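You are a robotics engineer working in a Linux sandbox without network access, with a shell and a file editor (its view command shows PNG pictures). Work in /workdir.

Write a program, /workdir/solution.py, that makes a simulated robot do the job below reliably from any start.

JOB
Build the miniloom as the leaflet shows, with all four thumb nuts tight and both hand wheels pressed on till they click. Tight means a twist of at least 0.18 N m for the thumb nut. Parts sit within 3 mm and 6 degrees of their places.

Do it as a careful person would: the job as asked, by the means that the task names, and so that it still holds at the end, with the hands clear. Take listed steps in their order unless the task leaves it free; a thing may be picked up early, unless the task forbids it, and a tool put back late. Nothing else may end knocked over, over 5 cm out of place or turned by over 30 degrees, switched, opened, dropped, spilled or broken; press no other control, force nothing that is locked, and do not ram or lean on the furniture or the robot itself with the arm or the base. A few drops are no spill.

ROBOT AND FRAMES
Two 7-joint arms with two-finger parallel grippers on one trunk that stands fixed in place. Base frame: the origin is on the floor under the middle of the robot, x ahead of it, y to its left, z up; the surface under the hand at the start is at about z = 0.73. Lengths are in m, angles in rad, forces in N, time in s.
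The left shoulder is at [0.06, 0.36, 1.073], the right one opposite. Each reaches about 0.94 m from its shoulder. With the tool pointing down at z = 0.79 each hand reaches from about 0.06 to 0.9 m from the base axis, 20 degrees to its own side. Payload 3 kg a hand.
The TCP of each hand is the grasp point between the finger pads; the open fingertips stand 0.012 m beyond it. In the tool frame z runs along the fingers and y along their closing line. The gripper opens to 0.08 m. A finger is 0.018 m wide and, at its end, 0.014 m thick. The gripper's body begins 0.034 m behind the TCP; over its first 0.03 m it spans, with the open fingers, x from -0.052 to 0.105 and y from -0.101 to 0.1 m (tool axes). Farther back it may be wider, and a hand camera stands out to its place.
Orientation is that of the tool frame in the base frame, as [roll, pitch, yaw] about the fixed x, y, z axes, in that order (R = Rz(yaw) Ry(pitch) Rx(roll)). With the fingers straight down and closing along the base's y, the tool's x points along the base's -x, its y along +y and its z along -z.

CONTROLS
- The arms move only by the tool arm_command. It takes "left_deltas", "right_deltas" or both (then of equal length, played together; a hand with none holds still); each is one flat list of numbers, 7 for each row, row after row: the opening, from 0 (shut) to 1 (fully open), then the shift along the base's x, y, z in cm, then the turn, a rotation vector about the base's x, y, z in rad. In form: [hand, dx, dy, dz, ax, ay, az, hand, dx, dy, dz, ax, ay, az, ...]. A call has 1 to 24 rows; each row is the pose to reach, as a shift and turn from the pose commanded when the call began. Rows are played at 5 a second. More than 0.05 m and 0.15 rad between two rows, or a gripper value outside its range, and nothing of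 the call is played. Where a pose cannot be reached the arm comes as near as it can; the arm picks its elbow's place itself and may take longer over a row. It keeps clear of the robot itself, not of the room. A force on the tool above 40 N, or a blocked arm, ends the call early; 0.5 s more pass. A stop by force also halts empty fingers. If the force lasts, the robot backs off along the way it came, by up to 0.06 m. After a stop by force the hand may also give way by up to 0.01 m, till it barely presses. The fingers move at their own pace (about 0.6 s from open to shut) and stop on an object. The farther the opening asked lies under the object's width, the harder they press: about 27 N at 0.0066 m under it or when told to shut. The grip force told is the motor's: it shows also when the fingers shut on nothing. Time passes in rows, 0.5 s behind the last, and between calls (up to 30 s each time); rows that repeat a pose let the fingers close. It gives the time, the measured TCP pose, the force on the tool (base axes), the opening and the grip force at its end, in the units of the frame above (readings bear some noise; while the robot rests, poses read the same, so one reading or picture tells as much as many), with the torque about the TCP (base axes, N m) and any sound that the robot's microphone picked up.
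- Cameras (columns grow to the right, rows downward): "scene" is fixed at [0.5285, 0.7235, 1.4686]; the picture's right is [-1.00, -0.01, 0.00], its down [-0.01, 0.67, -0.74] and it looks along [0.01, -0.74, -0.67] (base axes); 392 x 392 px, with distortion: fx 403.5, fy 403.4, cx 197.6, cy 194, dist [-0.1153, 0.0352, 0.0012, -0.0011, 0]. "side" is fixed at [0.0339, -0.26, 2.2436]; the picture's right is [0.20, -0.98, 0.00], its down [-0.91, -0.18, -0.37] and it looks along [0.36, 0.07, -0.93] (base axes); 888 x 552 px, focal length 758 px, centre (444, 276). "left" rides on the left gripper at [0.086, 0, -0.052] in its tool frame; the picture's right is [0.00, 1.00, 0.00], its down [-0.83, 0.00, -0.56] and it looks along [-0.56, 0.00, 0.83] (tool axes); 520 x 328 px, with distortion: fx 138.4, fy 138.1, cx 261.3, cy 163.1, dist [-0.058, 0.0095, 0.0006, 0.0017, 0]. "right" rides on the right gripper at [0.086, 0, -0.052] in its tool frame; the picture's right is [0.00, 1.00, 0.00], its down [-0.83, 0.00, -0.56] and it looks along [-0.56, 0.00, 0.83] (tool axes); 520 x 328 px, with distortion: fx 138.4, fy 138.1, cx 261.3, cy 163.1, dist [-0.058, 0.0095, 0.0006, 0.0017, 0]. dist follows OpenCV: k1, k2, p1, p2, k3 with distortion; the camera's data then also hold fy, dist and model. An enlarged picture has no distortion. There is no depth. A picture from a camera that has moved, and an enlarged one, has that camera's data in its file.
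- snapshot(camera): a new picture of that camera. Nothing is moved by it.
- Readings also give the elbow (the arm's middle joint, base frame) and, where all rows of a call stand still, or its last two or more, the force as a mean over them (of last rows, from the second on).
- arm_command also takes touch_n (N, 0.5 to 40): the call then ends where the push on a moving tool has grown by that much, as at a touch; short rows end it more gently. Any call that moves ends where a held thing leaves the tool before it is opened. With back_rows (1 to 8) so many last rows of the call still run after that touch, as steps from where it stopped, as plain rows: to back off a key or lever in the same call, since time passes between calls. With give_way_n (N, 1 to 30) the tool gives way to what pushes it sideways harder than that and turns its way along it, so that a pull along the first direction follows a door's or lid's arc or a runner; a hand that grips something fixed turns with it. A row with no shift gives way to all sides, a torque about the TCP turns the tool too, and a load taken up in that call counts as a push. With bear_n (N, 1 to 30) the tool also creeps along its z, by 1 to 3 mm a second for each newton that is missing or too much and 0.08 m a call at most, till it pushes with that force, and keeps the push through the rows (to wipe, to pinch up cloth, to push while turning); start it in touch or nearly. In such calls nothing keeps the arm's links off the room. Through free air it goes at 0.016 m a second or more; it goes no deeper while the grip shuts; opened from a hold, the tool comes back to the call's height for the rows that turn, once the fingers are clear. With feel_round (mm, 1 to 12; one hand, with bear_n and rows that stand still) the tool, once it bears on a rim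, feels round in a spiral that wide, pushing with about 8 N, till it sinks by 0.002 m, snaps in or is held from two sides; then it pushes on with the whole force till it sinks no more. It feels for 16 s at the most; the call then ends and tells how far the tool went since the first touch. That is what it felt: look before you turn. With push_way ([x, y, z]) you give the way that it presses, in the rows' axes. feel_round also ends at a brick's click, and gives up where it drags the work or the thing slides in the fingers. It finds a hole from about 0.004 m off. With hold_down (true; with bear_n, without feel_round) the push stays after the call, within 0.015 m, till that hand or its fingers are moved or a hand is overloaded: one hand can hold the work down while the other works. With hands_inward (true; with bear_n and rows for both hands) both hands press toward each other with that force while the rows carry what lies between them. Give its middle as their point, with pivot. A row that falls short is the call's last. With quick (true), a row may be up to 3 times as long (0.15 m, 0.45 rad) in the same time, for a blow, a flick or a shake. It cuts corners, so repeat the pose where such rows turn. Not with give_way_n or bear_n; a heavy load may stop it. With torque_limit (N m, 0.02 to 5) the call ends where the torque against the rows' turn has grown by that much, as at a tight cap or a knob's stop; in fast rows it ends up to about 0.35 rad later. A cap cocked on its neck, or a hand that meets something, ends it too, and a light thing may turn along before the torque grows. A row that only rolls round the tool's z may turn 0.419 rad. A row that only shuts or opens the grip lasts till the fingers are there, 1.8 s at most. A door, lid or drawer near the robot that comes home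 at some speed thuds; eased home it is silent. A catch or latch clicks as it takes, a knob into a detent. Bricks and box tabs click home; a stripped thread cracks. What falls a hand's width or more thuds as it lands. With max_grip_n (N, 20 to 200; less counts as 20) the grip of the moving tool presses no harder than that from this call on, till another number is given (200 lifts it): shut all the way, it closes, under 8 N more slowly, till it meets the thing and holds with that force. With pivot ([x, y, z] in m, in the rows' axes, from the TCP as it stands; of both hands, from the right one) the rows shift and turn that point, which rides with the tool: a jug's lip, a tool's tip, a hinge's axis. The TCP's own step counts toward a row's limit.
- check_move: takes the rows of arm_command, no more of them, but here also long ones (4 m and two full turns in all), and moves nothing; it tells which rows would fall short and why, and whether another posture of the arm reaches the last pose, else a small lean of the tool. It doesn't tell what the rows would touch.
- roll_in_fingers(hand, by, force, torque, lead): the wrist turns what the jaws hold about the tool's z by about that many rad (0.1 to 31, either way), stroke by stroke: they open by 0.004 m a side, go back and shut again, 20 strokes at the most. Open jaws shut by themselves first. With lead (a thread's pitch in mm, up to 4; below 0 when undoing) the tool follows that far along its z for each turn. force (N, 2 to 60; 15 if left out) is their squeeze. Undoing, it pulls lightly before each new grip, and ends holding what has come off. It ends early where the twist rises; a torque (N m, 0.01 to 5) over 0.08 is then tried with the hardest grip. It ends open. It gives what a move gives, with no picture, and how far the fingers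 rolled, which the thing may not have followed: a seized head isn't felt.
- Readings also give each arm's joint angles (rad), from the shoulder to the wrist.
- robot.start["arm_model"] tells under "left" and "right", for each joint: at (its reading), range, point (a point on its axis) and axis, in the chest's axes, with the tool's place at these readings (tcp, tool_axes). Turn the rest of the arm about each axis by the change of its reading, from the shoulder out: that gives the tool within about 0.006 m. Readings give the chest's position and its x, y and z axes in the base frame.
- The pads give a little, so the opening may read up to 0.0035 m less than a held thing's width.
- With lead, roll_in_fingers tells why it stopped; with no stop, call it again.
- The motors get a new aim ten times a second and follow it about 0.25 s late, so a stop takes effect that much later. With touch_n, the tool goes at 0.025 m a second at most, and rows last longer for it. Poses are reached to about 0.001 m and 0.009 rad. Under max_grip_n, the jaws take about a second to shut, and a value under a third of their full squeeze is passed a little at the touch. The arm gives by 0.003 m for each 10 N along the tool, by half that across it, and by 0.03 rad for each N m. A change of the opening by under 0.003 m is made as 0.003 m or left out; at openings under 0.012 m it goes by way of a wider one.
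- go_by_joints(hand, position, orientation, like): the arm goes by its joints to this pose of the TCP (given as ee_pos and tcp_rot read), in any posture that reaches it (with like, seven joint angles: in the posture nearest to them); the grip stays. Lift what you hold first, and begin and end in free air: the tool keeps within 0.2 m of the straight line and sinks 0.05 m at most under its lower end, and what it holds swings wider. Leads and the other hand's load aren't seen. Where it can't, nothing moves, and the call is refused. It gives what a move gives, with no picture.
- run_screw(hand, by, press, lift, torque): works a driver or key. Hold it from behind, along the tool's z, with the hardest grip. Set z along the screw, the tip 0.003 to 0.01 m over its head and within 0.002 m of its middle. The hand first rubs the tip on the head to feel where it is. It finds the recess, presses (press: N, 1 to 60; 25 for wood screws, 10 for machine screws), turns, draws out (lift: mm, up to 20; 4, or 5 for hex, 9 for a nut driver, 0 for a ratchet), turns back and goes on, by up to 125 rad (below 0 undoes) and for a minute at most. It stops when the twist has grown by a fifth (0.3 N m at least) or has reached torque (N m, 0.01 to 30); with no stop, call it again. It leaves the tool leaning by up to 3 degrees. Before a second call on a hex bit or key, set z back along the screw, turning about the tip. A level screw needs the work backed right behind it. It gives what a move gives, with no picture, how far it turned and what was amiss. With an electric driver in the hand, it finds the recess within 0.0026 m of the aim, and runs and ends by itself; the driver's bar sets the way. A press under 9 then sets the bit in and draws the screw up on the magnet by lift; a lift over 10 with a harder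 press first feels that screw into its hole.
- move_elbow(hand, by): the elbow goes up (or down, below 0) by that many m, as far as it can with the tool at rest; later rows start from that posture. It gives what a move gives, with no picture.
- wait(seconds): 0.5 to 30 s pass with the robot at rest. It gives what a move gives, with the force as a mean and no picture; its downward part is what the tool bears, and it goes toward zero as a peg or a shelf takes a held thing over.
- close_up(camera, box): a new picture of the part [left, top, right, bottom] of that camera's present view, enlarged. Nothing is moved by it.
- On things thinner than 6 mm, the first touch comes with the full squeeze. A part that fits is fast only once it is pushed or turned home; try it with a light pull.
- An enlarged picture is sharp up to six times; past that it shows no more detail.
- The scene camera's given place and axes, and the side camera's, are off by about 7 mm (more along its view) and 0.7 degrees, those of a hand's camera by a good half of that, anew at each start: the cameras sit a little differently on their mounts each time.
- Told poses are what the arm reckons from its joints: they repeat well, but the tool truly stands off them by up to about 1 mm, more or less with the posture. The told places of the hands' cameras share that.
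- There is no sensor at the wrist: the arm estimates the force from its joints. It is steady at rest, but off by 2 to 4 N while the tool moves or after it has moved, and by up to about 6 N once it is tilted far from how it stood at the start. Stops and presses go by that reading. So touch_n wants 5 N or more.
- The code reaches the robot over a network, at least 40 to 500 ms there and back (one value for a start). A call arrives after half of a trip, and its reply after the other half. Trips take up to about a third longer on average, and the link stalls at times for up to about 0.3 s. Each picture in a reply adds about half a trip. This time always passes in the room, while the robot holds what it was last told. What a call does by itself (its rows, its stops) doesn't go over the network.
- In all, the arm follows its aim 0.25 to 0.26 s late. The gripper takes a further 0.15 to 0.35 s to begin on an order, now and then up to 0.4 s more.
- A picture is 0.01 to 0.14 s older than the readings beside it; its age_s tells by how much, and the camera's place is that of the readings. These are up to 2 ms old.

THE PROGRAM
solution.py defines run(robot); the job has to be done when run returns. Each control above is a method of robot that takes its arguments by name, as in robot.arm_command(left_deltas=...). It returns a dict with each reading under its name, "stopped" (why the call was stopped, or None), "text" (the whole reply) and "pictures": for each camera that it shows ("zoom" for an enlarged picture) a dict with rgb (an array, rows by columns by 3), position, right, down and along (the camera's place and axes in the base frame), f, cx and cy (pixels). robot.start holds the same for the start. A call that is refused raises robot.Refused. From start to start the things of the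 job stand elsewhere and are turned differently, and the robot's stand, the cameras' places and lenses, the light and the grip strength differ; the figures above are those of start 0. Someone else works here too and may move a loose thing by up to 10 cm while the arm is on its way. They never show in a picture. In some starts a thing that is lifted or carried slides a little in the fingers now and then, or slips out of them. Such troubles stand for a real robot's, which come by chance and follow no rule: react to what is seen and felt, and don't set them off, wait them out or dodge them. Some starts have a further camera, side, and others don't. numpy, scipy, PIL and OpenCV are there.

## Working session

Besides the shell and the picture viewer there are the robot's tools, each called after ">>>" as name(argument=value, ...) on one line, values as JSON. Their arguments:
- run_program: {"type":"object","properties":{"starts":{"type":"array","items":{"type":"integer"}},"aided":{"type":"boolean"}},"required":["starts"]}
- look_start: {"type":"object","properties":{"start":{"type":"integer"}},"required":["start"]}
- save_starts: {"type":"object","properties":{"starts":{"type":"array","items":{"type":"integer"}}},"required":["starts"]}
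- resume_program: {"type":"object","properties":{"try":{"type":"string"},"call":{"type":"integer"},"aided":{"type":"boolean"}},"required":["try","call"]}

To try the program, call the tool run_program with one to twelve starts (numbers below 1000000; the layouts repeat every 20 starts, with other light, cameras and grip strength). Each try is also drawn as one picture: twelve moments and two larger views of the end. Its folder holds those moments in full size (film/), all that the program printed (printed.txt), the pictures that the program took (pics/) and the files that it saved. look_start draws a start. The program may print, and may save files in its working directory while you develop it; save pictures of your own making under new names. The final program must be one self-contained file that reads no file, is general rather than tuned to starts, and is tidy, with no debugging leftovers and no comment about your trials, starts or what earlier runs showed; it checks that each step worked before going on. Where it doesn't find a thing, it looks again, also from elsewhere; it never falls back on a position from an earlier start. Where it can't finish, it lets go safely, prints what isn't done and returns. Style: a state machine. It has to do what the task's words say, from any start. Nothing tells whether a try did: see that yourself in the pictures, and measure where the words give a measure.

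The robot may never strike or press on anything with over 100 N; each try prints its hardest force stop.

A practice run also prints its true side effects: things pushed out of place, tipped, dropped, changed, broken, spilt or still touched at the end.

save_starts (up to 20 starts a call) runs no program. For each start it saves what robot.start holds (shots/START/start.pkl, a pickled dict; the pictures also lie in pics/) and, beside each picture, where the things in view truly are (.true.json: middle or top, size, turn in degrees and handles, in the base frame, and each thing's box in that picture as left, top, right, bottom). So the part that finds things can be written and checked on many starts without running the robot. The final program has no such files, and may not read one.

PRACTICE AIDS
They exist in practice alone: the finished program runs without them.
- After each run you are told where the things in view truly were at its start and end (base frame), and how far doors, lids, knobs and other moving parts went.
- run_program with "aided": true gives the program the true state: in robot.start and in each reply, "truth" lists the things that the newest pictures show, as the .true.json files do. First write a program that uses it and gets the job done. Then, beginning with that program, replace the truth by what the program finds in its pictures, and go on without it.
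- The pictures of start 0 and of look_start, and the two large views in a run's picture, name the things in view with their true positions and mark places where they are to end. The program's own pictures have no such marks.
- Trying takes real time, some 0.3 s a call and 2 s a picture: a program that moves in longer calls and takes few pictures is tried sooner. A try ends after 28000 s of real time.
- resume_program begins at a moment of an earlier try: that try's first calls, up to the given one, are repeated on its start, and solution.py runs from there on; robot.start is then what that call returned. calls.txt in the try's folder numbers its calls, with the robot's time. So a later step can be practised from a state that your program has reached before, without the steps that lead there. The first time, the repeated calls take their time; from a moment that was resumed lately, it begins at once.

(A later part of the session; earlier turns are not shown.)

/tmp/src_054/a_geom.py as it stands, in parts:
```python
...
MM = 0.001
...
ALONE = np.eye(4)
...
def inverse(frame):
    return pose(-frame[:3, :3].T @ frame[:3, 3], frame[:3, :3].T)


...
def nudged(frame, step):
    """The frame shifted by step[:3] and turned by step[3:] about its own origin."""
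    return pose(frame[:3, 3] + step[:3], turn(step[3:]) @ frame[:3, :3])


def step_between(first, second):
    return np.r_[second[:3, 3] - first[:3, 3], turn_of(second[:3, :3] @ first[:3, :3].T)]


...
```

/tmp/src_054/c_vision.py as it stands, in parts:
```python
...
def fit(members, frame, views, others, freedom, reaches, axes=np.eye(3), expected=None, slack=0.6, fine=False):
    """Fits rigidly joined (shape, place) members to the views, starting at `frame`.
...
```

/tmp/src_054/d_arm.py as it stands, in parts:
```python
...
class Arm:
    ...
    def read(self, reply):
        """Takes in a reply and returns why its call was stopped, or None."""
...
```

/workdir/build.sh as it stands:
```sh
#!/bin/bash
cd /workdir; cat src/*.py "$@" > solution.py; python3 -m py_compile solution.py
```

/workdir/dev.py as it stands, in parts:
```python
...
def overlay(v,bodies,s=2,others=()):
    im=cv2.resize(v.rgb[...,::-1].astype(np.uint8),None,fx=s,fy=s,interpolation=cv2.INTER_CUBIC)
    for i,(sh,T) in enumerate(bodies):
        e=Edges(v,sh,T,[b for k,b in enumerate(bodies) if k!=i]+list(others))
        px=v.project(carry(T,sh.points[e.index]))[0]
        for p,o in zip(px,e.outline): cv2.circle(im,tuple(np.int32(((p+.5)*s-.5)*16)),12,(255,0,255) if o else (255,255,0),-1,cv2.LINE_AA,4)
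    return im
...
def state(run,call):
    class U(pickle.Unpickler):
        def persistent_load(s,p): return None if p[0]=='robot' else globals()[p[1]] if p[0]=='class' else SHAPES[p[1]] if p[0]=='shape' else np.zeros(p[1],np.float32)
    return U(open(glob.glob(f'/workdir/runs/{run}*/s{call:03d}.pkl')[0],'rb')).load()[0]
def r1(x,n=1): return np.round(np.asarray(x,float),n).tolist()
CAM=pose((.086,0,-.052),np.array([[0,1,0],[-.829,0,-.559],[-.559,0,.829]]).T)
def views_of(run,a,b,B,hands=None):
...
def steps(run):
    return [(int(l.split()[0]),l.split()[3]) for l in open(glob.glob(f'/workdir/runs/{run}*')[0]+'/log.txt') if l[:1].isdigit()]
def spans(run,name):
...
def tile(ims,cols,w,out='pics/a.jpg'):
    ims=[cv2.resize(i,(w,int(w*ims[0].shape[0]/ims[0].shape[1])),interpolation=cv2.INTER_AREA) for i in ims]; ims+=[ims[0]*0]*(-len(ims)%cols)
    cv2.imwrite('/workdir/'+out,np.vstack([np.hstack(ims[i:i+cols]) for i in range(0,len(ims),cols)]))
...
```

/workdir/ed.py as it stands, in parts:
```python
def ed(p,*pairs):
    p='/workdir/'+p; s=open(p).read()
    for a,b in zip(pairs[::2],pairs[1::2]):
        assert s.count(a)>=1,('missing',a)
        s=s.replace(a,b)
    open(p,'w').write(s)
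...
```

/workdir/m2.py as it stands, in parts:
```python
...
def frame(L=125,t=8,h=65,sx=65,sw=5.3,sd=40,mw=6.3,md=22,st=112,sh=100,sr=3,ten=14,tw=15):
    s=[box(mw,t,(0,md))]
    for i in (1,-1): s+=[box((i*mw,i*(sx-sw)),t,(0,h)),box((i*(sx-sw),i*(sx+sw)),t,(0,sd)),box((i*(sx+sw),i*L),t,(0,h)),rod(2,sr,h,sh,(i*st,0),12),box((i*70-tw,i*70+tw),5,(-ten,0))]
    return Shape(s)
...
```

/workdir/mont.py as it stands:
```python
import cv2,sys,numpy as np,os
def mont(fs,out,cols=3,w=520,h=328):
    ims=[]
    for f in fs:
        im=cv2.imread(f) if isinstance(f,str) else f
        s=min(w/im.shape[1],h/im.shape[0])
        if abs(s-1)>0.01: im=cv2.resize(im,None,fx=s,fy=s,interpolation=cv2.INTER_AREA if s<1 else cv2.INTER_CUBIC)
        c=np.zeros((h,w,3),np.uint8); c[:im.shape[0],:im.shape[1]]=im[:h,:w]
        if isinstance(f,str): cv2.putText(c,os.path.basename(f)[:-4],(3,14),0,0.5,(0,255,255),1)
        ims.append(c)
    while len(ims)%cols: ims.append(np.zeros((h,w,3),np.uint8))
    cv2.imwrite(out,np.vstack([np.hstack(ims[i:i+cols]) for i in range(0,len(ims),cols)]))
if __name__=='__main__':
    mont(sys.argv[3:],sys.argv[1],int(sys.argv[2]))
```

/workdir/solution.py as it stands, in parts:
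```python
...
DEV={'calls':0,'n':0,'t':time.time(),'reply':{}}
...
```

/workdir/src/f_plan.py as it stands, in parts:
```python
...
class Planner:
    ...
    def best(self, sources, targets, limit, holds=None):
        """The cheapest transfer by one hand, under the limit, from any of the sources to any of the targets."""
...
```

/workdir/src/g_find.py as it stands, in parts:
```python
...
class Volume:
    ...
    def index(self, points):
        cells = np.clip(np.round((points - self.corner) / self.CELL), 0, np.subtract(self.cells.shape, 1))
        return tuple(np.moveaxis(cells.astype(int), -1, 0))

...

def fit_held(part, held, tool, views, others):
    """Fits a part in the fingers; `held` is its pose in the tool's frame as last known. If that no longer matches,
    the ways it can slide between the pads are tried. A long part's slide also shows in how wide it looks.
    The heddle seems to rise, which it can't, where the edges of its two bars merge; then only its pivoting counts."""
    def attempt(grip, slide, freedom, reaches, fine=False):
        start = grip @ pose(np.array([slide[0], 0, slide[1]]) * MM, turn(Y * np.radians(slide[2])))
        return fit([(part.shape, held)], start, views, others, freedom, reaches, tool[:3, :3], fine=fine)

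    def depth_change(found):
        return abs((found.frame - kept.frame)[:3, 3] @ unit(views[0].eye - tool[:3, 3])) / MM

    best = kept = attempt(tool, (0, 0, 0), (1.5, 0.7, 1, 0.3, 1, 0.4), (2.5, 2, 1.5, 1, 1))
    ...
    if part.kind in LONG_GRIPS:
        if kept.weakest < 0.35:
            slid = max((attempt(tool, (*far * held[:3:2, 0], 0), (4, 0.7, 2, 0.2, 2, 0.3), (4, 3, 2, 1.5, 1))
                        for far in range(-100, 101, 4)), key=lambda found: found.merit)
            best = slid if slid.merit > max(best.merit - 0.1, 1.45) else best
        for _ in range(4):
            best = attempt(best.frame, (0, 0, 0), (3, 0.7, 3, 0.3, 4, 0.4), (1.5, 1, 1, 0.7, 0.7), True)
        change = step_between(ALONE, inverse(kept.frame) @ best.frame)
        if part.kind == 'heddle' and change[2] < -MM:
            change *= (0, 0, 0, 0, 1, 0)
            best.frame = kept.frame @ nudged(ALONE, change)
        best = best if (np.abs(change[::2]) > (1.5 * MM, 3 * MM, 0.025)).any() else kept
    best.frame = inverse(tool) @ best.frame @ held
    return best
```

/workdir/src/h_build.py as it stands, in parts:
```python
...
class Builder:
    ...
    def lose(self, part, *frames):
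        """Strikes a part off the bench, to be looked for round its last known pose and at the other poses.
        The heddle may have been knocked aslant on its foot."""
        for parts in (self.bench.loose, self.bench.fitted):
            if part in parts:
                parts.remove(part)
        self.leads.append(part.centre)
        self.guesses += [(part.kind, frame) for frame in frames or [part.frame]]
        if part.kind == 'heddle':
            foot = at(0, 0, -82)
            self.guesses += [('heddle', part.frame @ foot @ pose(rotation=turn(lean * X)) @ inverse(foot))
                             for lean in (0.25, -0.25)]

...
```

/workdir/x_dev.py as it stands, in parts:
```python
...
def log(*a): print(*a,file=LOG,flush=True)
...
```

```bash
cd /workdir && cat > /tmp/h442.py <<'E'
from dev import *
B=state('054_start442',1017); H0=B.held.copy(); part=B.job.part; B2=state('054_start442',1020)
V=views_of('054_start442',1017,1027,B2)
def show(H):
    d=step_between(H0,H)*1e3; t=(inverse(H)-inverse(H0))[:3,3]*1e3
    return '(tcp %.1f %.1f %.1f|r%.0f p%.0f y%.0f)'%(*t,*d[3:])
print('cam y',(CAM@B.arm.mount)[1,3]*1e3)
ims=[]
for v in V:
    tool=v.blockers[0][1]
    k=fit([(part.shape,H0)],tool,[v],B2.bench.fitted,(1.5,.7,1,.3,1,.4),(2.5,2,1.5,1,1),tool[:3,:3])
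    F=fit_held(part,H0,tool,[v],B2.bench.fitted)
    print(v.n,'kept',r1([k.quality,k.weakest],2),show(inverse(tool)@k.frame@H0),'full',r1([F.quality,F.weakest],2),show(F.frame))
    im=overlay(v,[(part.shape,tool@H0)],2); h,w=im.shape[:2]; ims.append(im[int(h*.4):,int(w*.35):int(w*.68)])
tile(ims,4,400)
E
python3 /tmp/h442.py
```

```text
cam y -4.412587727079306
1020 kept [0.72, 0.4] (tcp -0.4 -0.1 -0.3|r0 p2 y0) full [0.72, 0.4] (tcp -0.4 -0.1 -0.3|r0 p2 y0)
1022 kept [0.62, 0.32] (tcp -0.5 -0.2 -0.3|r0 p3 y1) full [0.83, 0.81] (tcp 2.2 -0.2 -0.5|r25 p78 y-15)
1024 kept [0.77, 0.4] (tcp -0.3 -0.3 -0.4|r-0 p3 y1) full [0.77, 0.4] (tcp -0.3 -0.3 -0.4|r-0 p3 y1)
1026 kept [0.81, 0.47] (tcp -0.6 -0.1 -0.3|r-0 p3 y1) full [0.81, 0.47] (tcp -0.6 -0.1 -0.3|r-0 p3 y1)
```

View /workdir/pics/a.jpg

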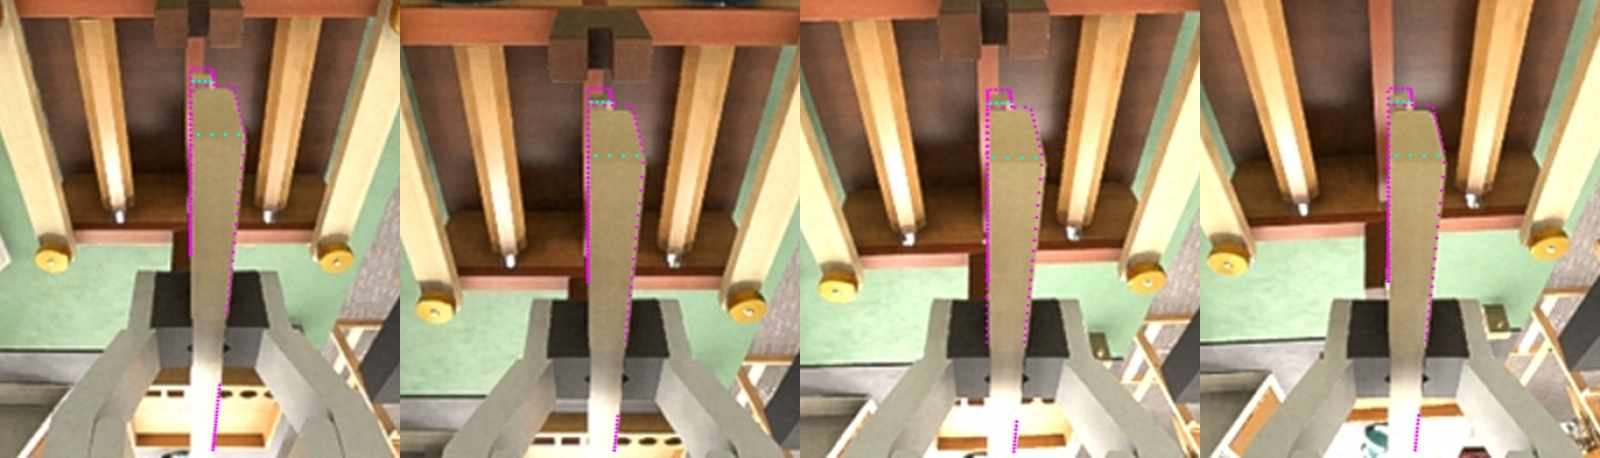

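```bash
cd /workdir && cat > /tmp/hk.py <<'E'
from dev import *
import sys,re
src=open('src/g_find.py').read()
body=src[src.index('def fit_held'):]
old=body[body.index("        if part.kind == 'heddle' and change[2]"):body.index("        best = best if (np.abs(change")]
new='''        if part.kind == 'heddle':
            change *= (0, 0, 0, 0, 1, 0) if change[2] < -MM else (1, 0, 1, 0, 1, 0)
            best.frame = kept.frame @ nudged(ALONE, change)
'''
exec(body.replace('def fit_held','def fit_new').replace(old,new))
for d in sorted(glob.glob('runs/05[045]_start*'))[int(sys.argv[1])::2]:
    run=os.path.basename(d)
    if not os.path.exists(d+'/pics') or not os.path.exists(d+'/log.txt'): continue
    S=steps(run)
    for i,(c,n) in enumerate(S):
        if n!='sight': continue
        try: B=state(run,c)
        except Exception as e: continue
        if B.job.kind!='heddle' or B.held is None: continue
        end=next((c2 for c2,n2 in S[i+1:] if n2 in('insert','recover')),None)
        H0=B.held.copy(); part=B.job.part; V=views_of(run,c,end,B)
        def show(F):
            d=step_between(H0,F.frame)*1e3; t=(inverse(F.frame)-inverse(H0))[:3,3]*1e3
            return '(%.2f %.2f|%.1f %.1f %.1f|r%.0f p%.0f y%.0f)'%(F.quality,F.weakest,*t,*d[3:])
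        out=[]
        for f in (fit_held,fit_new):
            H=H0; s=''
            for v in V:
                F=f(part,H,v.blockers[0][1],[v],B.bench.fitted); H=F.frame; s+=' '+show(F)
            out.append(s)
        print(run,c,'y%.1f'%((CAM@B.arm.mount)[1,3]*1e3),out[0],flush=True)
        if out[0]!=out[1]: print('      NEW',out[1],flush=True)
E
export OMP_NUM_THREADS=1 OPENBLAS_NUM_THREADS=1; (timeout 560 python3 /tmp/hk.py 0 >/tmp/a 2>&1 & timeout 560 python3 /tmp/hk.py 1 >/tmp/b 2>&1; wait); cat /tmp/a /tmp/b | cut -c1-260
```

```text
050_start460 744 y1.8  (0.91 0.69|0.2 -0.7 -0.2|r0 p4 y2) (0.94 0.71|0.3 -0.7 -0.5|r0 p8 y2)
050_start467 847 y1.1  (0.96 0.72|0.2 -0.6 -0.1|r0 p2 y1) (1.00 0.75|0.2 -0.4 -0.2|r0 p3 y1)
050_start471 775 y-1.4  (0.83 0.63|-0.5 -0.4 -0.3|r-0 p3 y2) (0.90 0.68|-0.3 -0.3 -0.5|r-0 p5 y3)
050_start474 763 y0.8  (0.80 0.71|-0.2 0.2 1.1|r-1 p52 y0) (0.80 0.68|-0.6 -0.2 1.1|r-1 p52 y1)
      NEW  (0.80 0.71|-0.2 0.1 1.1|r-0 p52 y-1) (0.80 0.68|-0.6 -0.2 1.1|r-0 p53 y0)
050_start476 750 y-1.2  (0.82 0.66|0.1 0.0 -0.2|r-0 p1 y0) (0.90 0.69|0.6 0.1 -0.3|r-0 p3 y0)
050_start478 774 y4.9  (0.83 0.74|-0.0 0.0 -0.1|r0 p5 y-2) (0.87 0.80|0.0 -0.1 -0.2|r-1 p7 y-3)
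054_start442 1017 y-4.4  (0.72 0.40|-0.4 -0.1 -0.3|r0 p2 y0) (0.83 0.81|2.2 -0.2 -0.5|r25 p78 y-15) (0.65 0.64|20.6 -0.7 1.3|r43 p136 y-27) (0.68 0.65|20.8 -0.2 1.0|r46 p81 y-30)
      NEW  (0.72 0.40|-0.4 -0.1 -0.3|r0 p2 y0) (0.83 0.81|2.2 -0.2 -0.5|r0 p78 y1) (0.84 0.65|2.2 -0.1 -0.3|r-1 p-20 y-1) (0.77 0.38|1.4 -0.1 -0.6|r-0 p-17 y-1)
054_start442 1513 y-4.4  (0.84 0.72|-0.2 0.6 -0.4|r-1 p2 y1) (0.77 0.75|-0.3 0.5 -0.5|r-0 p3 y-0)
054_start451 864 y5.0  (0.76 0.75|0.1 -0.7 0.2|r0 p-2 y2) (0.76 0.75|0.4 -0.4 0.2|r1 p-1 y1)
054_start478 855 y5.0  (0.81 0.74|-0.5 0.2 -0.1|r1 p3 y-2) (0.85 0.83|-0.6 -0.1 -0.1|r0 p4 y-2)
054_start480 804 y-2.3  (0.89 0.71|-0.8 -0.3 -0.4|r-0 p4 y2) (0.94 0.75|-0.7 -0.4 -0.6|r-0 p6 y2)
054_start493 785 y0.7  (0.91 0.70|0.1 0.2 -0.2|r-0 p3 y0) (0.98 0.73|0.1 0.4 -0.4|r-0 p4 y0)
055_start487 969 y-5.5  (0.69 0.67|0.4 0.1 -0.1|r1 p1 y0) (0.85 0.83|0.3 -0.2 -0.4|r2 p-26 y-0)
050_start463 1344 y1.8  (0.82 0.68|0.4 0.2 -0.2|r-0 p2 y0) (0.89 0.71|0.3 -0.2 -0.4|r-0 p3 y1)
050_start470 770 y-0.2  (0.85 0.66|1.0 0.1 -0.1|r0 p2 y1) (0.92 0.67|0.8 0.2 -0.3|r0 p4 y-1)
050_start472 784 y0.2  (0.80 0.66|0.1 0.6 -0.2|r-0 p2 y-2) (0.87 0.69|-0.0 0.2 -0.3|r-0 p5 y-1)
050_start475 845 y-2.2  (0.91 0.71|-0.6 -0.7 -0.2|r0 p-0 y-0) (0.94 0.75|-0.1 -0.8 -0.3|r0 p1 y0)
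050_start477 770 y2.6  (0.88 0.72|-0.4 0.4 -0.3|r-0 p4 y-1) (0.92 0.74|-0.5 0.5 -0.4|r-0 p7 y-1)
050_start479 808 y-2.2  (0.84 0.70|-0.1 -0.7 -0.3|r0 p1 y0) (0.88 0.67|0.3 -0.7 -0.4|r0 p1 y0)
054_start450 780 y0.5  (0.77 0.64|0.6 0.3 1.9|r-1 p63 y-2) (0.84 0.67|0.6 0.2 1.9|r-1 p63 y-0)
      NEW  (0.77 0.64|0.6 0.3 1.9|r0 p63 y-2) (0.84 0.66|0.6 0.2 1.9|r-0 p63 y-0)
054_start463 862 y1.7  (0.82 0.67|0.3 0.3 -0.1|r-0 p1 y-1) (0.91 0.71|0.2 -0.2 -0.2|r-0 p2 y-1)
054_start479 798 y-2.6  (0.84 0.69|-0.2 -0.7 -0.4|r0 p2 y1) (0.92 0.73|0.0 -0.4 -0.4|r0 p3 y0)
054_start485 797 y-4.8  (0.89 0.67|-0.5 -0.0 -0.2|r0 p2 y0) (0.91 0.69|-0.4 0.4 -0.5|r2 p5 y-1)
054_start492 922 y-1.1  (0.87 0.73|0.1 0.2 -0.2|r-0 p5 y0) (0.96 0.75|0.6 0.3 -0.4|r-0 p8 y0)
054_start494 797 y2.3  (0.87 0.73|0.5 0.4 -0.3|r0 p2 y0) (0.86 0.71|0.5 0.5 -0.5|r0 p2 y-0)
```

```bash
cd /workdir && python3 - <<'E'
from ed import *
ed('src/g_find.py','''        if part.kind == 'heddle' and change[2] < -MM:
            change *= (0, 0, 0, 0, 1, 0)
''','''        if part.kind == 'heddle':
            change *= (0, 0, 0, 0, 1, 0) if change[2] < -MM else (1, 0, 1, 0, 1, 0)
''','''    The heddle seems to rise, which it can't, where the edges of its two bars merge; then only its pivoting counts."""''',
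'''    The heddle can only move in the plane of the pads, and not upward. Where the edges of its two bars merge
    it seems to rise; then only its pivoting counts."""''')
E
./build.sh && python3 lint.py; rm -rf /tmp/src_056; cp -r src /tmp/src_056; cp solution.py /tmp/solution_056.py; grep -c "DEV" solution.py
```

```text
undefined set() unused set()
self? set() long [] 2335
0
```

>>> run_program(starts=[520,521,522,523,524,525,526,527,528,529,530,531])

```text
start 520: the program ran to its end; ended at 1825 s after 830 calls; force stops 0; side effects: none; picture: runs/056_start520/film.png
truly, at the start (base frame, m): side frame middle [0.68, 0.045, 0.79], turned -90.0 degrees; keeper strip middle [0.691, 0.092, 0.735], turned -87.0 degrees; cross rail middle [0.703, 0.141, 0.736], turned 1.0 degrees; loom beam middle [0.703, 0.22, 0.743], turned -97.0 degrees; heddle block middle [0.602, 0.313, 0.76], turned -46.0 degrees; side frame middle [0.68, -0.315, 0.79], turned -90.0 degrees; keeper strip middle [0.657, -0.391, 0.735], turned 79.0 degrees; cross rail middle [0.752, -0.667, 0.736], turned 151.0 degrees; loom beam middle [0.679, -0.475, 0.743], turned -101.0 degrees; heddle block middle [0.505, -0.469, 0.76], turned 53.0 degrees; stretcher middle [0.68, 0.268, 0.747], turned 0.0 degrees; small heddle middle [0.68, -0.538, 0.773], turned 0.0 degrees; thumb nut middle [0.473, -0.066, 0.736], turned -161.0 degrees; thumb nut middle [0.481, -0.122, 0.736], turned -179.0 degrees; hand wheel middle [0.5, 0.24, 0.761], turned 90.0 degrees; thumb nut middle [0.498, -0.61, 0.736], turned -148.0 degrees
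truly, at the end (base frame, m): side frame middle [0.656, -0.044, 0.794], turned -90.0 degrees; keeper strip middle [0.657, -0.044, 0.821], turned 90.0 degrees; cross rail middle [0.764, -0.134, 0.832], turned 90.0 degrees; loom beam middle [0.591, -0.139, 0.795], turned 0.0 degrees; heddle block middle [0.657, -0.044, 0.847], turned 90.0 degrees; side frame middle [0.656, -0.224, 0.794], turned -90.0 degrees; keeper strip middle [0.656, -0.224, 0.821], turned 90.0 degrees; cross rail middle [0.548, -0.134, 0.832], turned -91.0 degrees; loom beam middle [0.721, -0.139, 0.795], turned 0.0 degrees; heddle block middle [0.656, -0.224, 0.847], turned -90.0 degrees; stretcher middle [0.656, -0.135, 0.775], turned -90.0 degrees; small heddle middle [0.656, -0.134, 0.841], turned 90.0 degrees; thumb nut middle [0.764, -0.224, 0.844], turned -65.0 degrees; thumb nut middle [0.764, -0.044, 0.844], turned -63.0 degrees; hand wheel middle [0.72, -0.243, 0.795], turned 0.0 degrees; thumb nut middle [0.548, -0.044, 0.844], turned -165.0 degrees
grasp: the nut is not in the fingers
The miniloom is built.

start 521: the program ran to its end; ended at 1593 s after 850 calls; force stops 0; side effects: none; picture: runs/056_start521/film.png
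truly, at the start (base frame, m): side frame middle [0.63, 0.145, 0.79], turned -90.0 degrees; keeper strip middle [0.674, 0.423, 0.735], turned 103.0 degrees; cross rail middle [0.727, 0.193, 0.736], turned -2.0 degrees; loom beam middle [0.68, 0.305, 0.743], turned -90.0 degrees; heddle block middle [0.604, 0.108, 0.76], turned -84.0 degrees; side frame middle [0.63, -0.215, 0.79], turned -90.0 degrees; keeper strip middle [0.61, -0.271, 0.735], turned -88.0 degrees; cross rail middle [0.687, -0.542, 0.736], turned -29.0 degrees; loom beam middle [0.658, -0.36, 0.743], turned -75.0 degrees; heddle block middle [0.437, -0.498, 0.76], turned 160.0 degrees; stretcher middle [0.63, 0.368, 0.747], turned 0.0 degrees; small heddle middle [0.63, -0.438, 0.773], turned 0.0 degrees; thumb nut middle [0.501, 0.328, 0.736], turned 81.0 degrees; thumb nut middle [0.511, 0.407, 0.736], turned 59.0 degrees; hand wheel middle [0.45, 0.34, 0.761], turned 90.0 degrees; thumb nut middle [0.497, -0.578, 0.736], turned -83.0 degrees
truly, at the end (base frame, m): side frame middle [0.603, 0.06, 0.794], turned 91.0 degrees; keeper strip middle [0.603, 0.059, 0.821], turned -89.0 degrees; cross rail middle [0.497, -0.033, 0.832], turned 91.0 degrees; loom beam middle [0.54, -0.037, 0.795], turned 2.0 degrees; heddle block middle [0.603, 0.059, 0.847], turned -89.0 degrees; side frame middle [0.608, -0.12, 0.794], turned -89.0 degrees; keeper strip middle [0.607, -0.119, 0.821], turned -89.0 degrees; cross rail middle [0.713, -0.027, 0.832], turned -89.0 degrees; loom beam middle [0.67, -0.034, 0.795], turned 1.0 degrees; heddle block middle [0.607, -0.119, 0.847], turned -89.0 degrees; stretcher middle [0.605, -0.03, 0.775], turned -88.0 degrees; small heddle middle [0.604, -0.028, 0.841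], turned 91.0 degrees; thumb nut middle [0.495, 0.057, 0.844], turned -11.0 degrees; thumb nut middle [0.711, 0.062, 0.844], turned -52.0 degrees; hand wheel middle [0.544, -0.14, 0.795], turned 2.0 degrees; thumb nut middle [0.5, -0.122, 0.844], turned -112.0 degrees
grasp: the nut is not in the fingers
check: the nut is not where it was put
The miniloom is built.

start 522: the program ran to its end; ended at 1805 s after 797 calls; force stops 0; side effects: none; picture: runs/056_start522/film.png
truly, at the start (base frame, m): side frame middle [0.53, 0.045, 0.79], turned -90.0 degrees; keeper strip middle [0.508, 0.103, 0.735], turned -83.0 degrees; cross rail middle [0.592, 0.158, 0.736], turned -1.0 degrees; loom beam middle [0.5, 0.217, 0.743], turned -88.0 degrees; heddle block middle [0.388, 0.3, 0.76], turned -155.0 degrees; side frame middle [0.53, -0.315, 0.79], turned -90.0 degrees; keeper strip middle [0.442, -0.361, 0.735], turned -89.0 degrees; cross rail middle [0.485, -0.419, 0.736], turned 174.0 degrees; loom beam middle [0.524, -0.48, 0.743], turned -90.0 degrees; heddle block middle [0.343, -0.152, 0.76], turned 164.0 degrees; stretcher middle [0.53, 0.268, 0.747], turned 0.0 degrees; small heddle middle [0.53, -0.538, 0.773], turned 0.0 degrees; thumb nut middle [0.319, 0.113, 0.736], turned -13.0 degrees; thumb nut middle [0.332, -0.038, 0.736], turned -44.0 degrees; hand wheel middle [0.35, 0.24, 0.761], turned 90.0 degrees; thumb nut middle [0.689, -0.433, 0.736], turned -17.0 degrees
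truly, at the end (base frame, m): side frame middle [0.505, -0.041, 0.794], turned -91.0 degrees; keeper strip middle [0.506, -0.041, 0.821], turned -91.0 degrees; cross rail middle [0.612, -0.133, 0.832], turned -91.0 degrees; loom beam middle [0.439, -0.135, 0.795], turned -1.0 degrees; heddle block middle [0.502, -0.221, 0.847], turned 89.0 degrees; side frame middle [0.502, -0.22, 0.794], turned -91.0 degrees; keeper strip middle [0.502, -0.221, 0.821], turned -91.0 degrees; cross rail middle [0.397, -0.128, 0.832], turned -91.0 degrees; loom beam middle [0.569, -0.137, 0.795], turned -1.0 degrees; heddle block middle [0.506, -0.041, 0.847], turned -91.0 degrees; stretcher middle [0.504, -0.131, 0.775], turned -91.0 degrees; small heddle middle [0.504, -0.13, 0.841], turned 89.0 degrees; thumb nut middle [0.398, -0.039, 0.844], turned -50.0 degrees; thumb nut middle [0.613, -0.043, 0.844], turned -171.0 degrees; hand wheel middle [0.567, -0.241, 0.795], turned 179.0 degrees; thumb nut middle [0.61, -0.223, 0.844], turned 123.0 degrees
The miniloom is built.

start 523: the program ran to its end; ended at 1637 s after 867 calls; force stops 0; side effects: none; picture: runs/056_start523/film.png
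truly, at the start (base frame, m): side frame middle [0.43, 0.245, 0.79], turned -90.0 degrees; keeper strip middle [0.423, 0.294, 0.735], turned -88.0 degrees; cross rail middle [0.42, 0.349, 0.736], turned 2.0 degrees; loom beam middle [0.523, 0.418, 0.743], turned -87.0 degrees; heddle block middle [0.229, 0.077, 0.76], turned -54.0 degrees; side frame middle [0.43, -0.115, 0.79], turned -90.0 degrees; keeper strip middle [0.389, -0.167, 0.735], turned -91.0 degrees; cross rail middle [0.383, -0.217, 0.736], turned -7.0 degrees; loom beam middle [0.524, -0.287, 0.743], turned -90.0 degrees; heddle block middle [0.245, -0.237, 0.76], turned -139.0 degrees; stretcher middle [0.43, 0.468, 0.747], turned 0.0 degrees; small heddle middle [0.43, -0.338, 0.773], turned 0.0 degrees; thumb nut middle [0.226, 0.2, 0.736], turned 171.0 degrees; thumb nut middle [0.26, 0.314, 0.736], turned 122.0 degrees; hand wheel middle [0.25, 0.44, 0.761], turned 90.0 degrees; thumb nut middle [0.326, -0.284, 0.736], turned 105.0 degrees
truly, at the end (base frame, m): side frame middle [0.402, 0.154, 0.794], turned -92.0 degrees; keeper strip middle [0.403, 0.154, 0.821], turned 88.0 degrees; cross rail middle [0.292, 0.067, 0.832], turned -91.0 degrees; loom beam middle [0.335, 0.061, 0.795], turned -2.0 degrees; heddle block middle [0.398, -0.025, 0.847], turned 88.0 degrees; side frame middle [0.398, -0.025, 0.794], turned -92.0 degrees; keeper strip middle [0.398, -0.025, 0.821], turned 88.0 degrees; cross rail middle [0.508, 0.062, 0.832], turned 88.0 degrees; loom beam middle [0.465, 0.057, 0.795], turned -2.0 degrees; heddle block middle [0.404, 0.162, 0.851], turned -92.0 degrees; stretcher middle [0.4, 0.065, 0.775], turned -91.0 degrees; small heddle middle [0.401, 0.063, 0.844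], turned 88.0 degrees; thumb nut middle [0.506, -0.028, 0.844], turned 85.0 degrees; thumb nut middle [0.29, -0.022, 0.844], turned -15.0 degrees; hand wheel middle [0.333, -0.042, 0.795], turned -2.0 degrees; thumb nut middle [0.51, 0.151, 0.844], turned -163.0 degrees
grasp: the nut is not in the fingers
The miniloom is built.

start 524: the program ran to its end; ended at 1561 s after 845 calls; force stops 0; side effects: none; picture: runs/056_start524/film.png
truly, at the start (base frame, m): side frame middle [0.58, 0.145, 0.79], turned -90.0 degrees; keeper strip middle [0.593, 0.102, 0.735], turned -92.0 degrees; cross rail middle [0.691, 0.254, 0.736], turned -6.0 degrees; loom beam middle [0.552, 0.32, 0.743], turned -95.0 degrees; heddle block middle [0.375, 0.055, 0.76], turned 108.0 degrees; side frame middle [0.58, -0.215, 0.79], turned -90.0 degrees; keeper strip middle [0.583, -0.275, 0.735], turned -82.0 degrees; cross rail middle [0.572, -0.334, 0.736], turned 0.0 degrees; loom beam middle [0.603, -0.39, 0.743], turned -85.0 degrees; heddle block middle [0.375, -0.139, 0.76], turned -28.0 degrees; stretcher middle [0.58, 0.368, 0.747], turned 0.0 degrees; small heddle middle [0.58, -0.438, 0.773], turned 0.0 degrees; thumb nut middle [0.743, 0.173, 0.736], turned 102.0 degrees; thumb nut middle [0.445, 0.401, 0.736], turned 167.0 degrees; hand wheel middle [0.4, 0.34, 0.761], turned 90.0 degrees; thumb nut middle [0.376, 0.01, 0.736], turned 68.0 degrees
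truly, at the end (base frame, m): side frame middle [0.549, -0.127, 0.794], turned -91.0 degrees; keeper strip middle [0.555, 0.053, 0.821], turned 88.0 degrees; cross rail middle [0.444, -0.034, 0.832], turned -91.0 degrees; loom beam middle [0.487, -0.041, 0.795], turned -1.0 degrees; heddle block middle [0.555, 0.053, 0.847], turned 88.0 degrees; side frame middle [0.554, 0.053, 0.794], turned -92.0 degrees; keeper strip middle [0.549, -0.127, 0.821], turned -92.0 degrees; cross rail middle [0.66, -0.041, 0.832], turned -92.0 degrees; loom beam middle [0.617, -0.044, 0.795], turned -2.0 degrees; heddle block middle [0.549, -0.126, 0.847], turned -92.0 degrees; stretcher middle [0.552, -0.037, 0.775], turned -92.0 degrees; small heddle middle [0.552, -0.037, 0.841], turned 88.0 degrees; thumb nut middle [0.441, -0.124, 0.844], turned 63.0 degrees; thumb nut middle [0.446, 0.056, 0.844], turned 18.0 degrees; hand wheel middle [0.484, -0.145, 0.795], turned -1.0 degrees; thumb nut middle [0.662, 0.05, 0.844], turned -67.0 degrees
sight: stopped in row 7 (right hand): the held thing left the tool; the commanded pose is now the measured one
The miniloom is built.

start 525: the program ran to its end; ended at 1850 s after 809 calls; force stops 0; side effects: none; picture: runs/056_start525/film.png
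truly, at the start (base frame, m): side frame middle [0.68, 0.095, 0.79], turned -90.0 degrees; keeper strip middle [0.631, 0.149, 0.735], turned -91.0 degrees; cross rail middle [0.707, 0.193, 0.736], turned 0.0 degrees; loom beam middle [0.689, 0.266, 0.743], turned -92.0 degrees; heddle block middle [0.469, -0.102, 0.76], turned 28.0 degrees; side frame middle [0.68, -0.265, 0.79], turned -90.0 degrees; keeper strip middle [0.68, -0.32, 0.735], turned -90.0 degrees; cross rail middle [0.661, -0.359, 0.736], turned -1.0 degrees; loom beam middle [0.647, -0.424, 0.743], turned -91.0 degrees; heddle block middle [0.485, -0.335, 0.76], turned -156.0 degrees; stretcher middle [0.641, 0.348, 0.745], turned -1.0 degrees; small heddle middle [0.68, -0.488, 0.773], turned 0.0 degrees; thumb nut middle [0.502, 0.345, 0.736], turned -152.0 degrees; thumb nut middle [0.473, 0.21, 0.736], turned 110.0 degrees; hand wheel middle [0.5, 0.29, 0.761], turned 90.0 degrees; thumb nut middle [0.625, -0.59, 0.736], turned -114.0 degrees
truly, at the end (base frame, m): side frame middle [0.657, 0.006, 0.794], turned -90.0 degrees; keeper strip middle [0.656, 0.006, 0.821], turned -90.0 degrees; cross rail middle [0.764, -0.084, 0.832], turned -90.0 degrees; loom beam middle [0.591, -0.089, 0.795], turned 0.0 degrees; heddle block middle [0.656, 0.007, 0.847], turned 90.0 degrees; side frame middle [0.656, -0.173, 0.794], turned -90.0 degrees; keeper strip middle [0.656, -0.174, 0.821], turned 90.0 degrees; cross rail middle [0.548, -0.083, 0.832], turned 90.0 degrees; loom beam middle [0.721, -0.089, 0.795], turned 0.0 degrees; heddle block middle [0.657, -0.174, 0.847], turned 90.0 degrees; stretcher middle [0.656, -0.084, 0.775], turned -90.0 degrees; small heddle middle [0.657, -0.082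, 0.841], turned 90.0 degrees; thumb nut middle [0.765, 0.006, 0.844], turned -159.0 degrees; thumb nut middle [0.549, 0.007, 0.844], turned 98.0 degrees; hand wheel middle [0.72, -0.192, 0.795], turned 180.0 degrees; thumb nut middle [0.764, -0.174, 0.844], turned 32.0 degrees
grasp: the hand touched something over the keeper
lay_down: the keeper had to be laid down
The miniloom is built.

start 526: the program ran to its end; ended at 1484 s after 805 calls; force stops 0; side effects: none; picture: runs/056_start526/film.png
truly, at the start (base frame, m): side frame middle [0.58, 0.145, 0.79], turned -90.0 degrees; keeper strip middle [0.543, 0.203, 0.735], turned -89.0 degrees; cross rail middle [0.59, 0.249, 0.736], turned 4.0 degrees; loom beam middle [0.626, 0.31, 0.743], turned -95.0 degrees; heddle block middle [0.384, 0.075, 0.76], turned 79.0 degrees; side frame middle [0.58, -0.215, 0.79], turned -90.0 degrees; keeper strip middle [0.695, -0.274, 0.735], turned 100.0 degrees; cross rail middle [0.548, -0.586, 0.736], turned 110.0 degrees; loom beam middle [0.532, -0.355, 0.743], turned -95.0 degrees; heddle block middle [0.376, -0.35, 0.76], turned 35.0 degrees; stretcher middle [0.58, 0.368, 0.747], turned 0.0 degrees; small heddle middle [0.58, -0.438, 0.773], turned 0.0 degrees; thumb nut middle [0.384, 0.396, 0.736], turned -128.0 degrees; thumb nut middle [0.411, 0.255, 0.736], turned -52.0 degrees; hand wheel middle [0.4, 0.34, 0.761], turned 90.0 degrees; thumb nut middle [0.471, -0.27, 0.736], turned -162.0 degrees
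truly, at the end (base frame, m): side frame middle [0.555, 0.062, 0.794], turned -89.0 degrees; keeper strip middle [0.556, 0.062, 0.821], turned 91.0 degrees; cross rail middle [0.665, -0.026, 0.832], turned -89.0 degrees; loom beam middle [0.492, -0.035, 0.795], turned 2.0 degrees; heddle block middle [0.555, 0.062, 0.847], turned 91.0 degrees; side frame middle [0.559, -0.118, 0.794], turned -89.0 degrees; keeper strip middle [0.559, -0.118, 0.821], turned 91.0 degrees; cross rail middle [0.449, -0.031, 0.832], turned -89.0 degrees; loom beam middle [0.622, -0.032, 0.795], turned 1.0 degrees; heddle block middle [0.559, -0.117, 0.847], turned -89.0 degrees; stretcher middle [0.557, -0.028, 0.775], turned -89.0 degrees; small heddle middle [0.557, -0.027, 0.841], turned 91.0 degrees; thumb nut middle [0.663, 0.064, 0.844], turned -128.0 degrees; thumb nut middle [0.447, 0.059, 0.844], turned -41.0 degrees; hand wheel middle [0.495, -0.138, 0.795], turned -179.0 degrees; thumb nut middle [0.451, -0.12, 0.844], turned -144.0 degrees
The miniloom is built.

start 527: the program ran to its end; ended at 1931 s after 867 calls; force stops 0; side effects: none; picture: runs/056_start527/film.png
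truly, at the start (base frame, m): side frame middle [0.43, 0.145, 0.79], turned -90.0 degrees; keeper strip middle [0.508, 0.194, 0.735], turned 92.0 degrees; cross rail middle [0.435, 0.257, 0.736], turned 4.0 degrees; loom beam middle [0.469, 0.327, 0.743], turned -78.0 degrees; heddle block middle [0.25, 0.292, 0.76], turned -166.0 degrees; side frame middle [0.43, -0.215, 0.79], turned -90.0 degrees; keeper strip middle [0.4, -0.265, 0.735], turned -87.0 degrees; cross rail middle [0.413, -0.536, 0.736], turned 164.0 degrees; loom beam middle [0.438, -0.385, 0.743], turned -91.0 degrees; heddle block middle [0.393, -0.325, 0.76], turned 170.0 degrees; stretcher middle [0.473, 0.394, 0.745], turned 2.0 degrees; small heddle middle [0.43, -0.438, 0.773], turned 0.0 degrees; thumb nut middle [0.23, 0.075, 0.736], turned 68.0 degrees; thumb nut middle [0.305, 0.104, 0.736], turned -80.0 degrees; hand wheel middle [0.25, 0.34, 0.761], turned 90.0 degrees; thumb nut middle [0.215, -0.219, 0.736], turned 29.0 degrees
truly, at the end (base frame, m): side frame middle [0.398, 0.069, 0.794], turned -86.0 degrees; keeper strip middle [0.399, 0.069, 0.821], turned -86.0 degrees; cross rail middle [0.297, -0.029, 0.832], turned -86.0 degrees; loom beam middle [0.339, -0.031, 0.795], turned 4.0 degrees; heddle block middle [0.41, -0.111, 0.847], turned -86.0 degrees; side frame middle [0.41, -0.111, 0.794], turned -86.0 degrees; keeper strip middle [0.411, -0.11, 0.821], turned 93.0 degrees; cross rail middle [0.512, -0.015, 0.832], turned 94.0 degrees; loom beam middle [0.469, -0.022, 0.795], turned 3.0 degrees; heddle block middle [0.398, 0.069, 0.847], turned -86.0 degrees; stretcher middle [0.404, -0.021, 0.775], turned 94.0 degrees; small heddle middle [0.404, -0.02, 0.841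], turned 94.0 degrees; thumb nut middle [0.302, -0.118, 0.844], turned 131.0 degrees; thumb nut middle [0.518, -0.104, 0.844], turned -176.0 degrees; hand wheel middle [0.475, -0.125, 0.795], turned 3.0 degrees; thumb nut middle [0.506, 0.076, 0.844], turned -57.0 degrees
The miniloom is built.

start 528: the program ran to its end; ended at 1495 s after 796 calls; force stops 0; side effects: none; picture: runs/056_start528/film.png
truly, at the start (base frame, m): side frame middle [0.58, 0.095, 0.79], turned -90.0 degrees; keeper strip middle [0.572, 0.148, 0.735], turned -90.0 degrees; cross rail middle [0.58, 0.202, 0.736], turned 0.0 degrees; loom beam middle [0.596, 0.257, 0.743], turned -84.0 degrees; heddle block middle [0.386, 0.02, 0.76], turned -49.0 degrees; side frame middle [0.58, -0.265, 0.79], turned -90.0 degrees; keeper strip middle [0.57, -0.312, 0.735], turned -91.0 degrees; cross rail middle [0.488, -0.366, 0.736], turned -3.0 degrees; loom beam middle [0.612, -0.436, 0.743], turned -86.0 degrees; heddle block middle [0.374, -0.192, 0.76], turned 34.0 degrees; stretcher middle [0.58, 0.318, 0.747], turned 0.0 degrees; small heddle middle [0.58, -0.488, 0.773], turned 0.0 degrees; thumb nut middle [0.369, -0.09, 0.736], turned 108.0 degrees; thumb nut middle [0.433, 0.201, 0.736], turned -39.0 degrees; hand wheel middle [0.4, 0.29, 0.761], turned 90.0 degrees; thumb nut middle [0.445, -0.428, 0.736], turned -98.0 degrees
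truly, at the end (base frame, m): side frame middle [0.557, 0.009, 0.794], turned -91.0 degrees; keeper strip middle [0.558, 0.009, 0.821], turned -91.0 degrees; cross rail middle [0.664, -0.082, 0.832], turned -91.0 degrees; loom beam middle [0.492, -0.085, 0.795], turned -1.0 degrees; heddle block middle [0.558, 0.01, 0.847], turned -91.0 degrees; side frame middle [0.555, -0.171, 0.794], turned -91.0 degrees; keeper strip middle [0.555, -0.171, 0.821], turned 90.0 degrees; cross rail middle [0.448, -0.079, 0.832], turned 89.0 degrees; loom beam middle [0.621, -0.087, 0.795], turned -1.0 degrees; heddle block middle [0.555, -0.171, 0.847], turned 89.0 degrees; stretcher middle [0.557, -0.081, 0.775], turned -91.0 degrees; small heddle middle [0.556, -0.08, 0.841], turned 90.0 degrees; thumb nut middle [0.665, 0.008, 0.844], turned 151.0 degrees; thumb nut middle [0.449, 0.011, 0.844], turned -44.0 degrees; hand wheel middle [0.491, -0.188, 0.795], turned -1.0 degrees; thumb nut middle [0.663, -0.172, 0.844], turned -121.0 degrees
The miniloom is built.

start 529: the program ran to its end; ended at 1439 s after 755 calls; force stops 0; side effects: none; picture: runs/056_start529/film.png
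truly, at the start (base frame, m): side frame middle [0.58, 0.095, 0.79], turned -90.0 degrees; keeper strip middle [0.591, 0.15, 0.735], turned -82.0 degrees; cross rail middle [0.544, 0.211, 0.736], turned -4.0 degrees; loom beam middle [0.636, 0.265, 0.743], turned -92.0 degrees; heddle block middle [0.389, 0.04, 0.76], turned -160.0 degrees; side frame middle [0.58, -0.265, 0.79], turned -90.0 degrees; keeper strip middle [0.641, -0.329, 0.735], turned -90.0 degrees; cross rail middle [0.604, -0.372, 0.736], turned 0.0 degrees; loom beam middle [0.475, -0.412, 0.743], turned -90.0 degrees; heddle block middle [0.433, -0.34, 0.76], turned -63.0 degrees; stretcher middle [0.58, 0.318, 0.747], turned 0.0 degrees; small heddle middle [0.58, -0.488, 0.773], turned 0.0 degrees; thumb nut middle [0.402, 0.151, 0.736], turned -167.0 degrees; thumb nut middle [0.36, 0.201, 0.736], turned -36.0 degrees; hand wheel middle [0.4, 0.29, 0.761], turned 90.0 degrees; thumb nut middle [0.454, -0.569, 0.736], turned 46.0 degrees
truly, at the end (base frame, m): side frame middle [0.555, 0.012, 0.794], turned -89.0 degrees; keeper strip middle [0.554, 0.011, 0.821], turned 91.0 degrees; cross rail middle [0.664, -0.077, 0.832], turned -89.0 degrees; loom beam middle [0.492, -0.086, 0.795], turned 1.0 degrees; heddle block middle [0.555, 0.011, 0.847], turned -89.0 degrees; side frame middle [0.558, -0.168, 0.794], turned -89.0 degrees; keeper strip middle [0.558, -0.169, 0.821], turned -89.0 degrees; cross rail middle [0.449, -0.08, 0.832], turned 91.0 degrees; loom beam middle [0.621, -0.083, 0.795], turned 1.0 degrees; heddle block middle [0.558, -0.169, 0.847], turned 91.0 degrees; stretcher middle [0.556, -0.078, 0.775], turned -89.0 degrees; small heddle middle [0.557, -0.08,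 0.841], turned 91.0 degrees; thumb nut middle [0.663, 0.013, 0.844], turned -172.0 degrees; thumb nut middle [0.447, 0.01, 0.844], turned -159.0 degrees; hand wheel middle [0.623, -0.186, 0.795], turned 1.0 degrees; thumb nut middle [0.45, -0.17, 0.844], turned -128.0 degrees
The miniloom is built.

start 530: the program ran to its end; ended at 1666 s after 803 calls; force stops 0; side effects: none; picture: runs/056_start530/film.png
truly, at the start (base frame, m): side frame middle [0.58, 0.145, 0.79], turned -90.0 degrees; keeper strip middle [0.583, 0.212, 0.735], turned -90.0 degrees; cross rail middle [0.615, 0.267, 0.736], turned 0.0 degrees; loom beam middle [0.552, 0.314, 0.743], turned -88.0 degrees; heddle block middle [0.379, -0.091, 0.76], turned 168.0 degrees; side frame middle [0.58, -0.215, 0.79], turned -90.0 degrees; keeper strip middle [0.675, -0.359, 0.735], turned -85.0 degrees; cross rail middle [0.536, -0.538, 0.736], turned 9.0 degrees; loom beam middle [0.577, -0.271, 0.743], turned -94.0 degrees; heddle block middle [0.367, 0.073, 0.76], turned -131.0 degrees; stretcher middle [0.58, 0.368, 0.747], turned 0.0 degrees; small heddle middle [0.58, -0.438, 0.773], turned 0.0 degrees; thumb nut middle [0.41, 0.225, 0.736], turned 123.0 degrees; thumb nut middle [0.541, 0.407, 0.736], turned -115.0 degrees; hand wheel middle [0.4, 0.34, 0.761], turned 90.0 degrees; thumb nut middle [0.413, -0.174, 0.736], turned -177.0 degrees
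truly, at the end (base frame, m): side frame middle [0.557, 0.058, 0.794], turned -90.0 degrees; keeper strip middle [0.557, 0.059, 0.821], turned -90.0 degrees; cross rail middle [0.448, -0.032, 0.832], turned -91.0 degrees; loom beam middle [0.622, -0.037, 0.795], turned 0.0 degrees; heddle block middle [0.557, -0.122, 0.847], turned -90.0 degrees; side frame middle [0.556, -0.122, 0.794], turned -90.0 degrees; keeper strip middle [0.557, -0.121, 0.821], turned 90.0 degrees; cross rail middle [0.665, -0.032, 0.832], turned 90.0 degrees; loom beam middle [0.492, -0.037, 0.795], turned 0.0 degrees; heddle block middle [0.558, 0.059, 0.847], turned 90.0 degrees; stretcher middle [0.557, -0.032, 0.775], turned -90.0 degrees; small heddle middle [0.557, -0.032, 0.841], turned 90.0 degrees; thumb nut middle [0.449, 0.058, 0.844], turned 165.0 degrees; thumb nut middle [0.665, 0.058, 0.844], turned -166.0 degrees; hand wheel middle [0.492, -0.141, 0.795], turned 0.0 degrees; thumb nut middle [0.664, -0.122, 0.844], turned -106.0 degrees
The miniloom is built.

start 531: the program ran to its end; ended at 1867 s after 867 calls; force stops 0; side effects: none; picture: runs/056_start531/film.png
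truly, at the start (base frame, m): side frame middle [0.68, 0.095, 0.79], turned -90.0 degrees; keeper strip middle [0.672, 0.149, 0.735], turned -88.0 degrees; cross rail middle [0.698, 0.195, 0.736], turned 0.0 degrees; loom beam middle [0.692, 0.267, 0.743], turned -88.0 degrees; heddle block middle [0.45, 0.378, 0.76], turned -12.0 degrees; side frame middle [0.68, -0.265, 0.79], turned -90.0 degrees; keeper strip middle [0.661, -0.311, 0.735], turned -94.0 degrees; cross rail middle [0.679, -0.357, 0.736], turned 0.0 degrees; loom beam middle [0.625, -0.4, 0.743], turned -90.0 degrees; heddle block middle [0.465, -0.179, 0.76], turned -48.0 degrees; stretcher middle [0.619, 0.359, 0.745], turned -159.0 degrees; small heddle middle [0.68, -0.488, 0.773], turned 0.0 degrees; thumb nut middle [0.479, -0.052, 0.736], turned 163.0 degrees; thumb nut middle [0.51, 0.211, 0.736], turned 45.0 degrees; hand wheel middle [0.5, 0.29, 0.761], turned 90.0 degrees; thumb nut middle [0.485, 0.041, 0.736], turned 14.0 degrees
truly, at the end (base frame, m): side frame middle [0.656, 0.012, 0.794], turned -90.0 degrees; keeper strip middle [0.656, 0.012, 0.821], turned -90.0 degrees; cross rail middle [0.764, -0.079, 0.832], turned -90.0 degrees; loom beam middle [0.591, -0.083, 0.795], turned 0.0 degrees; heddle block middle [0.656, 0.012, 0.847], turned -91.0 degrees; side frame middle [0.655, -0.167, 0.794], turned -90.0 degrees; keeper strip middle [0.655, -0.168, 0.821], turned 89.0 degrees; cross rail middle [0.547, -0.077, 0.832], turned 90.0 degrees; loom beam middle [0.721, -0.083, 0.795], turned 0.0 degrees; heddle block middle [0.655, -0.168, 0.847], turned 89.0 degrees; stretcher middle [0.656, -0.078, 0.775], turned 90.0 degrees; small heddle middle [0.655, -0.077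, 0.841], turned 89.0 degrees; thumb nut middle [0.763, -0.168, 0.844], turned 120.0 degrees; thumb nut middle [0.548, 0.013, 0.844], turned -133.0 degrees; hand wheel middle [0.59, -0.186, 0.795], turned 0.0 degrees; thumb nut middle [0.764, 0.012, 0.844], turned -28.0 degrees
sight: stopped in row 8 (right hand): the held thing left the tool; the commanded pose is now the measured one
grasp: the nut is not in the fingers
lay_down: the nut had to be laid down
The miniloom is built.
```

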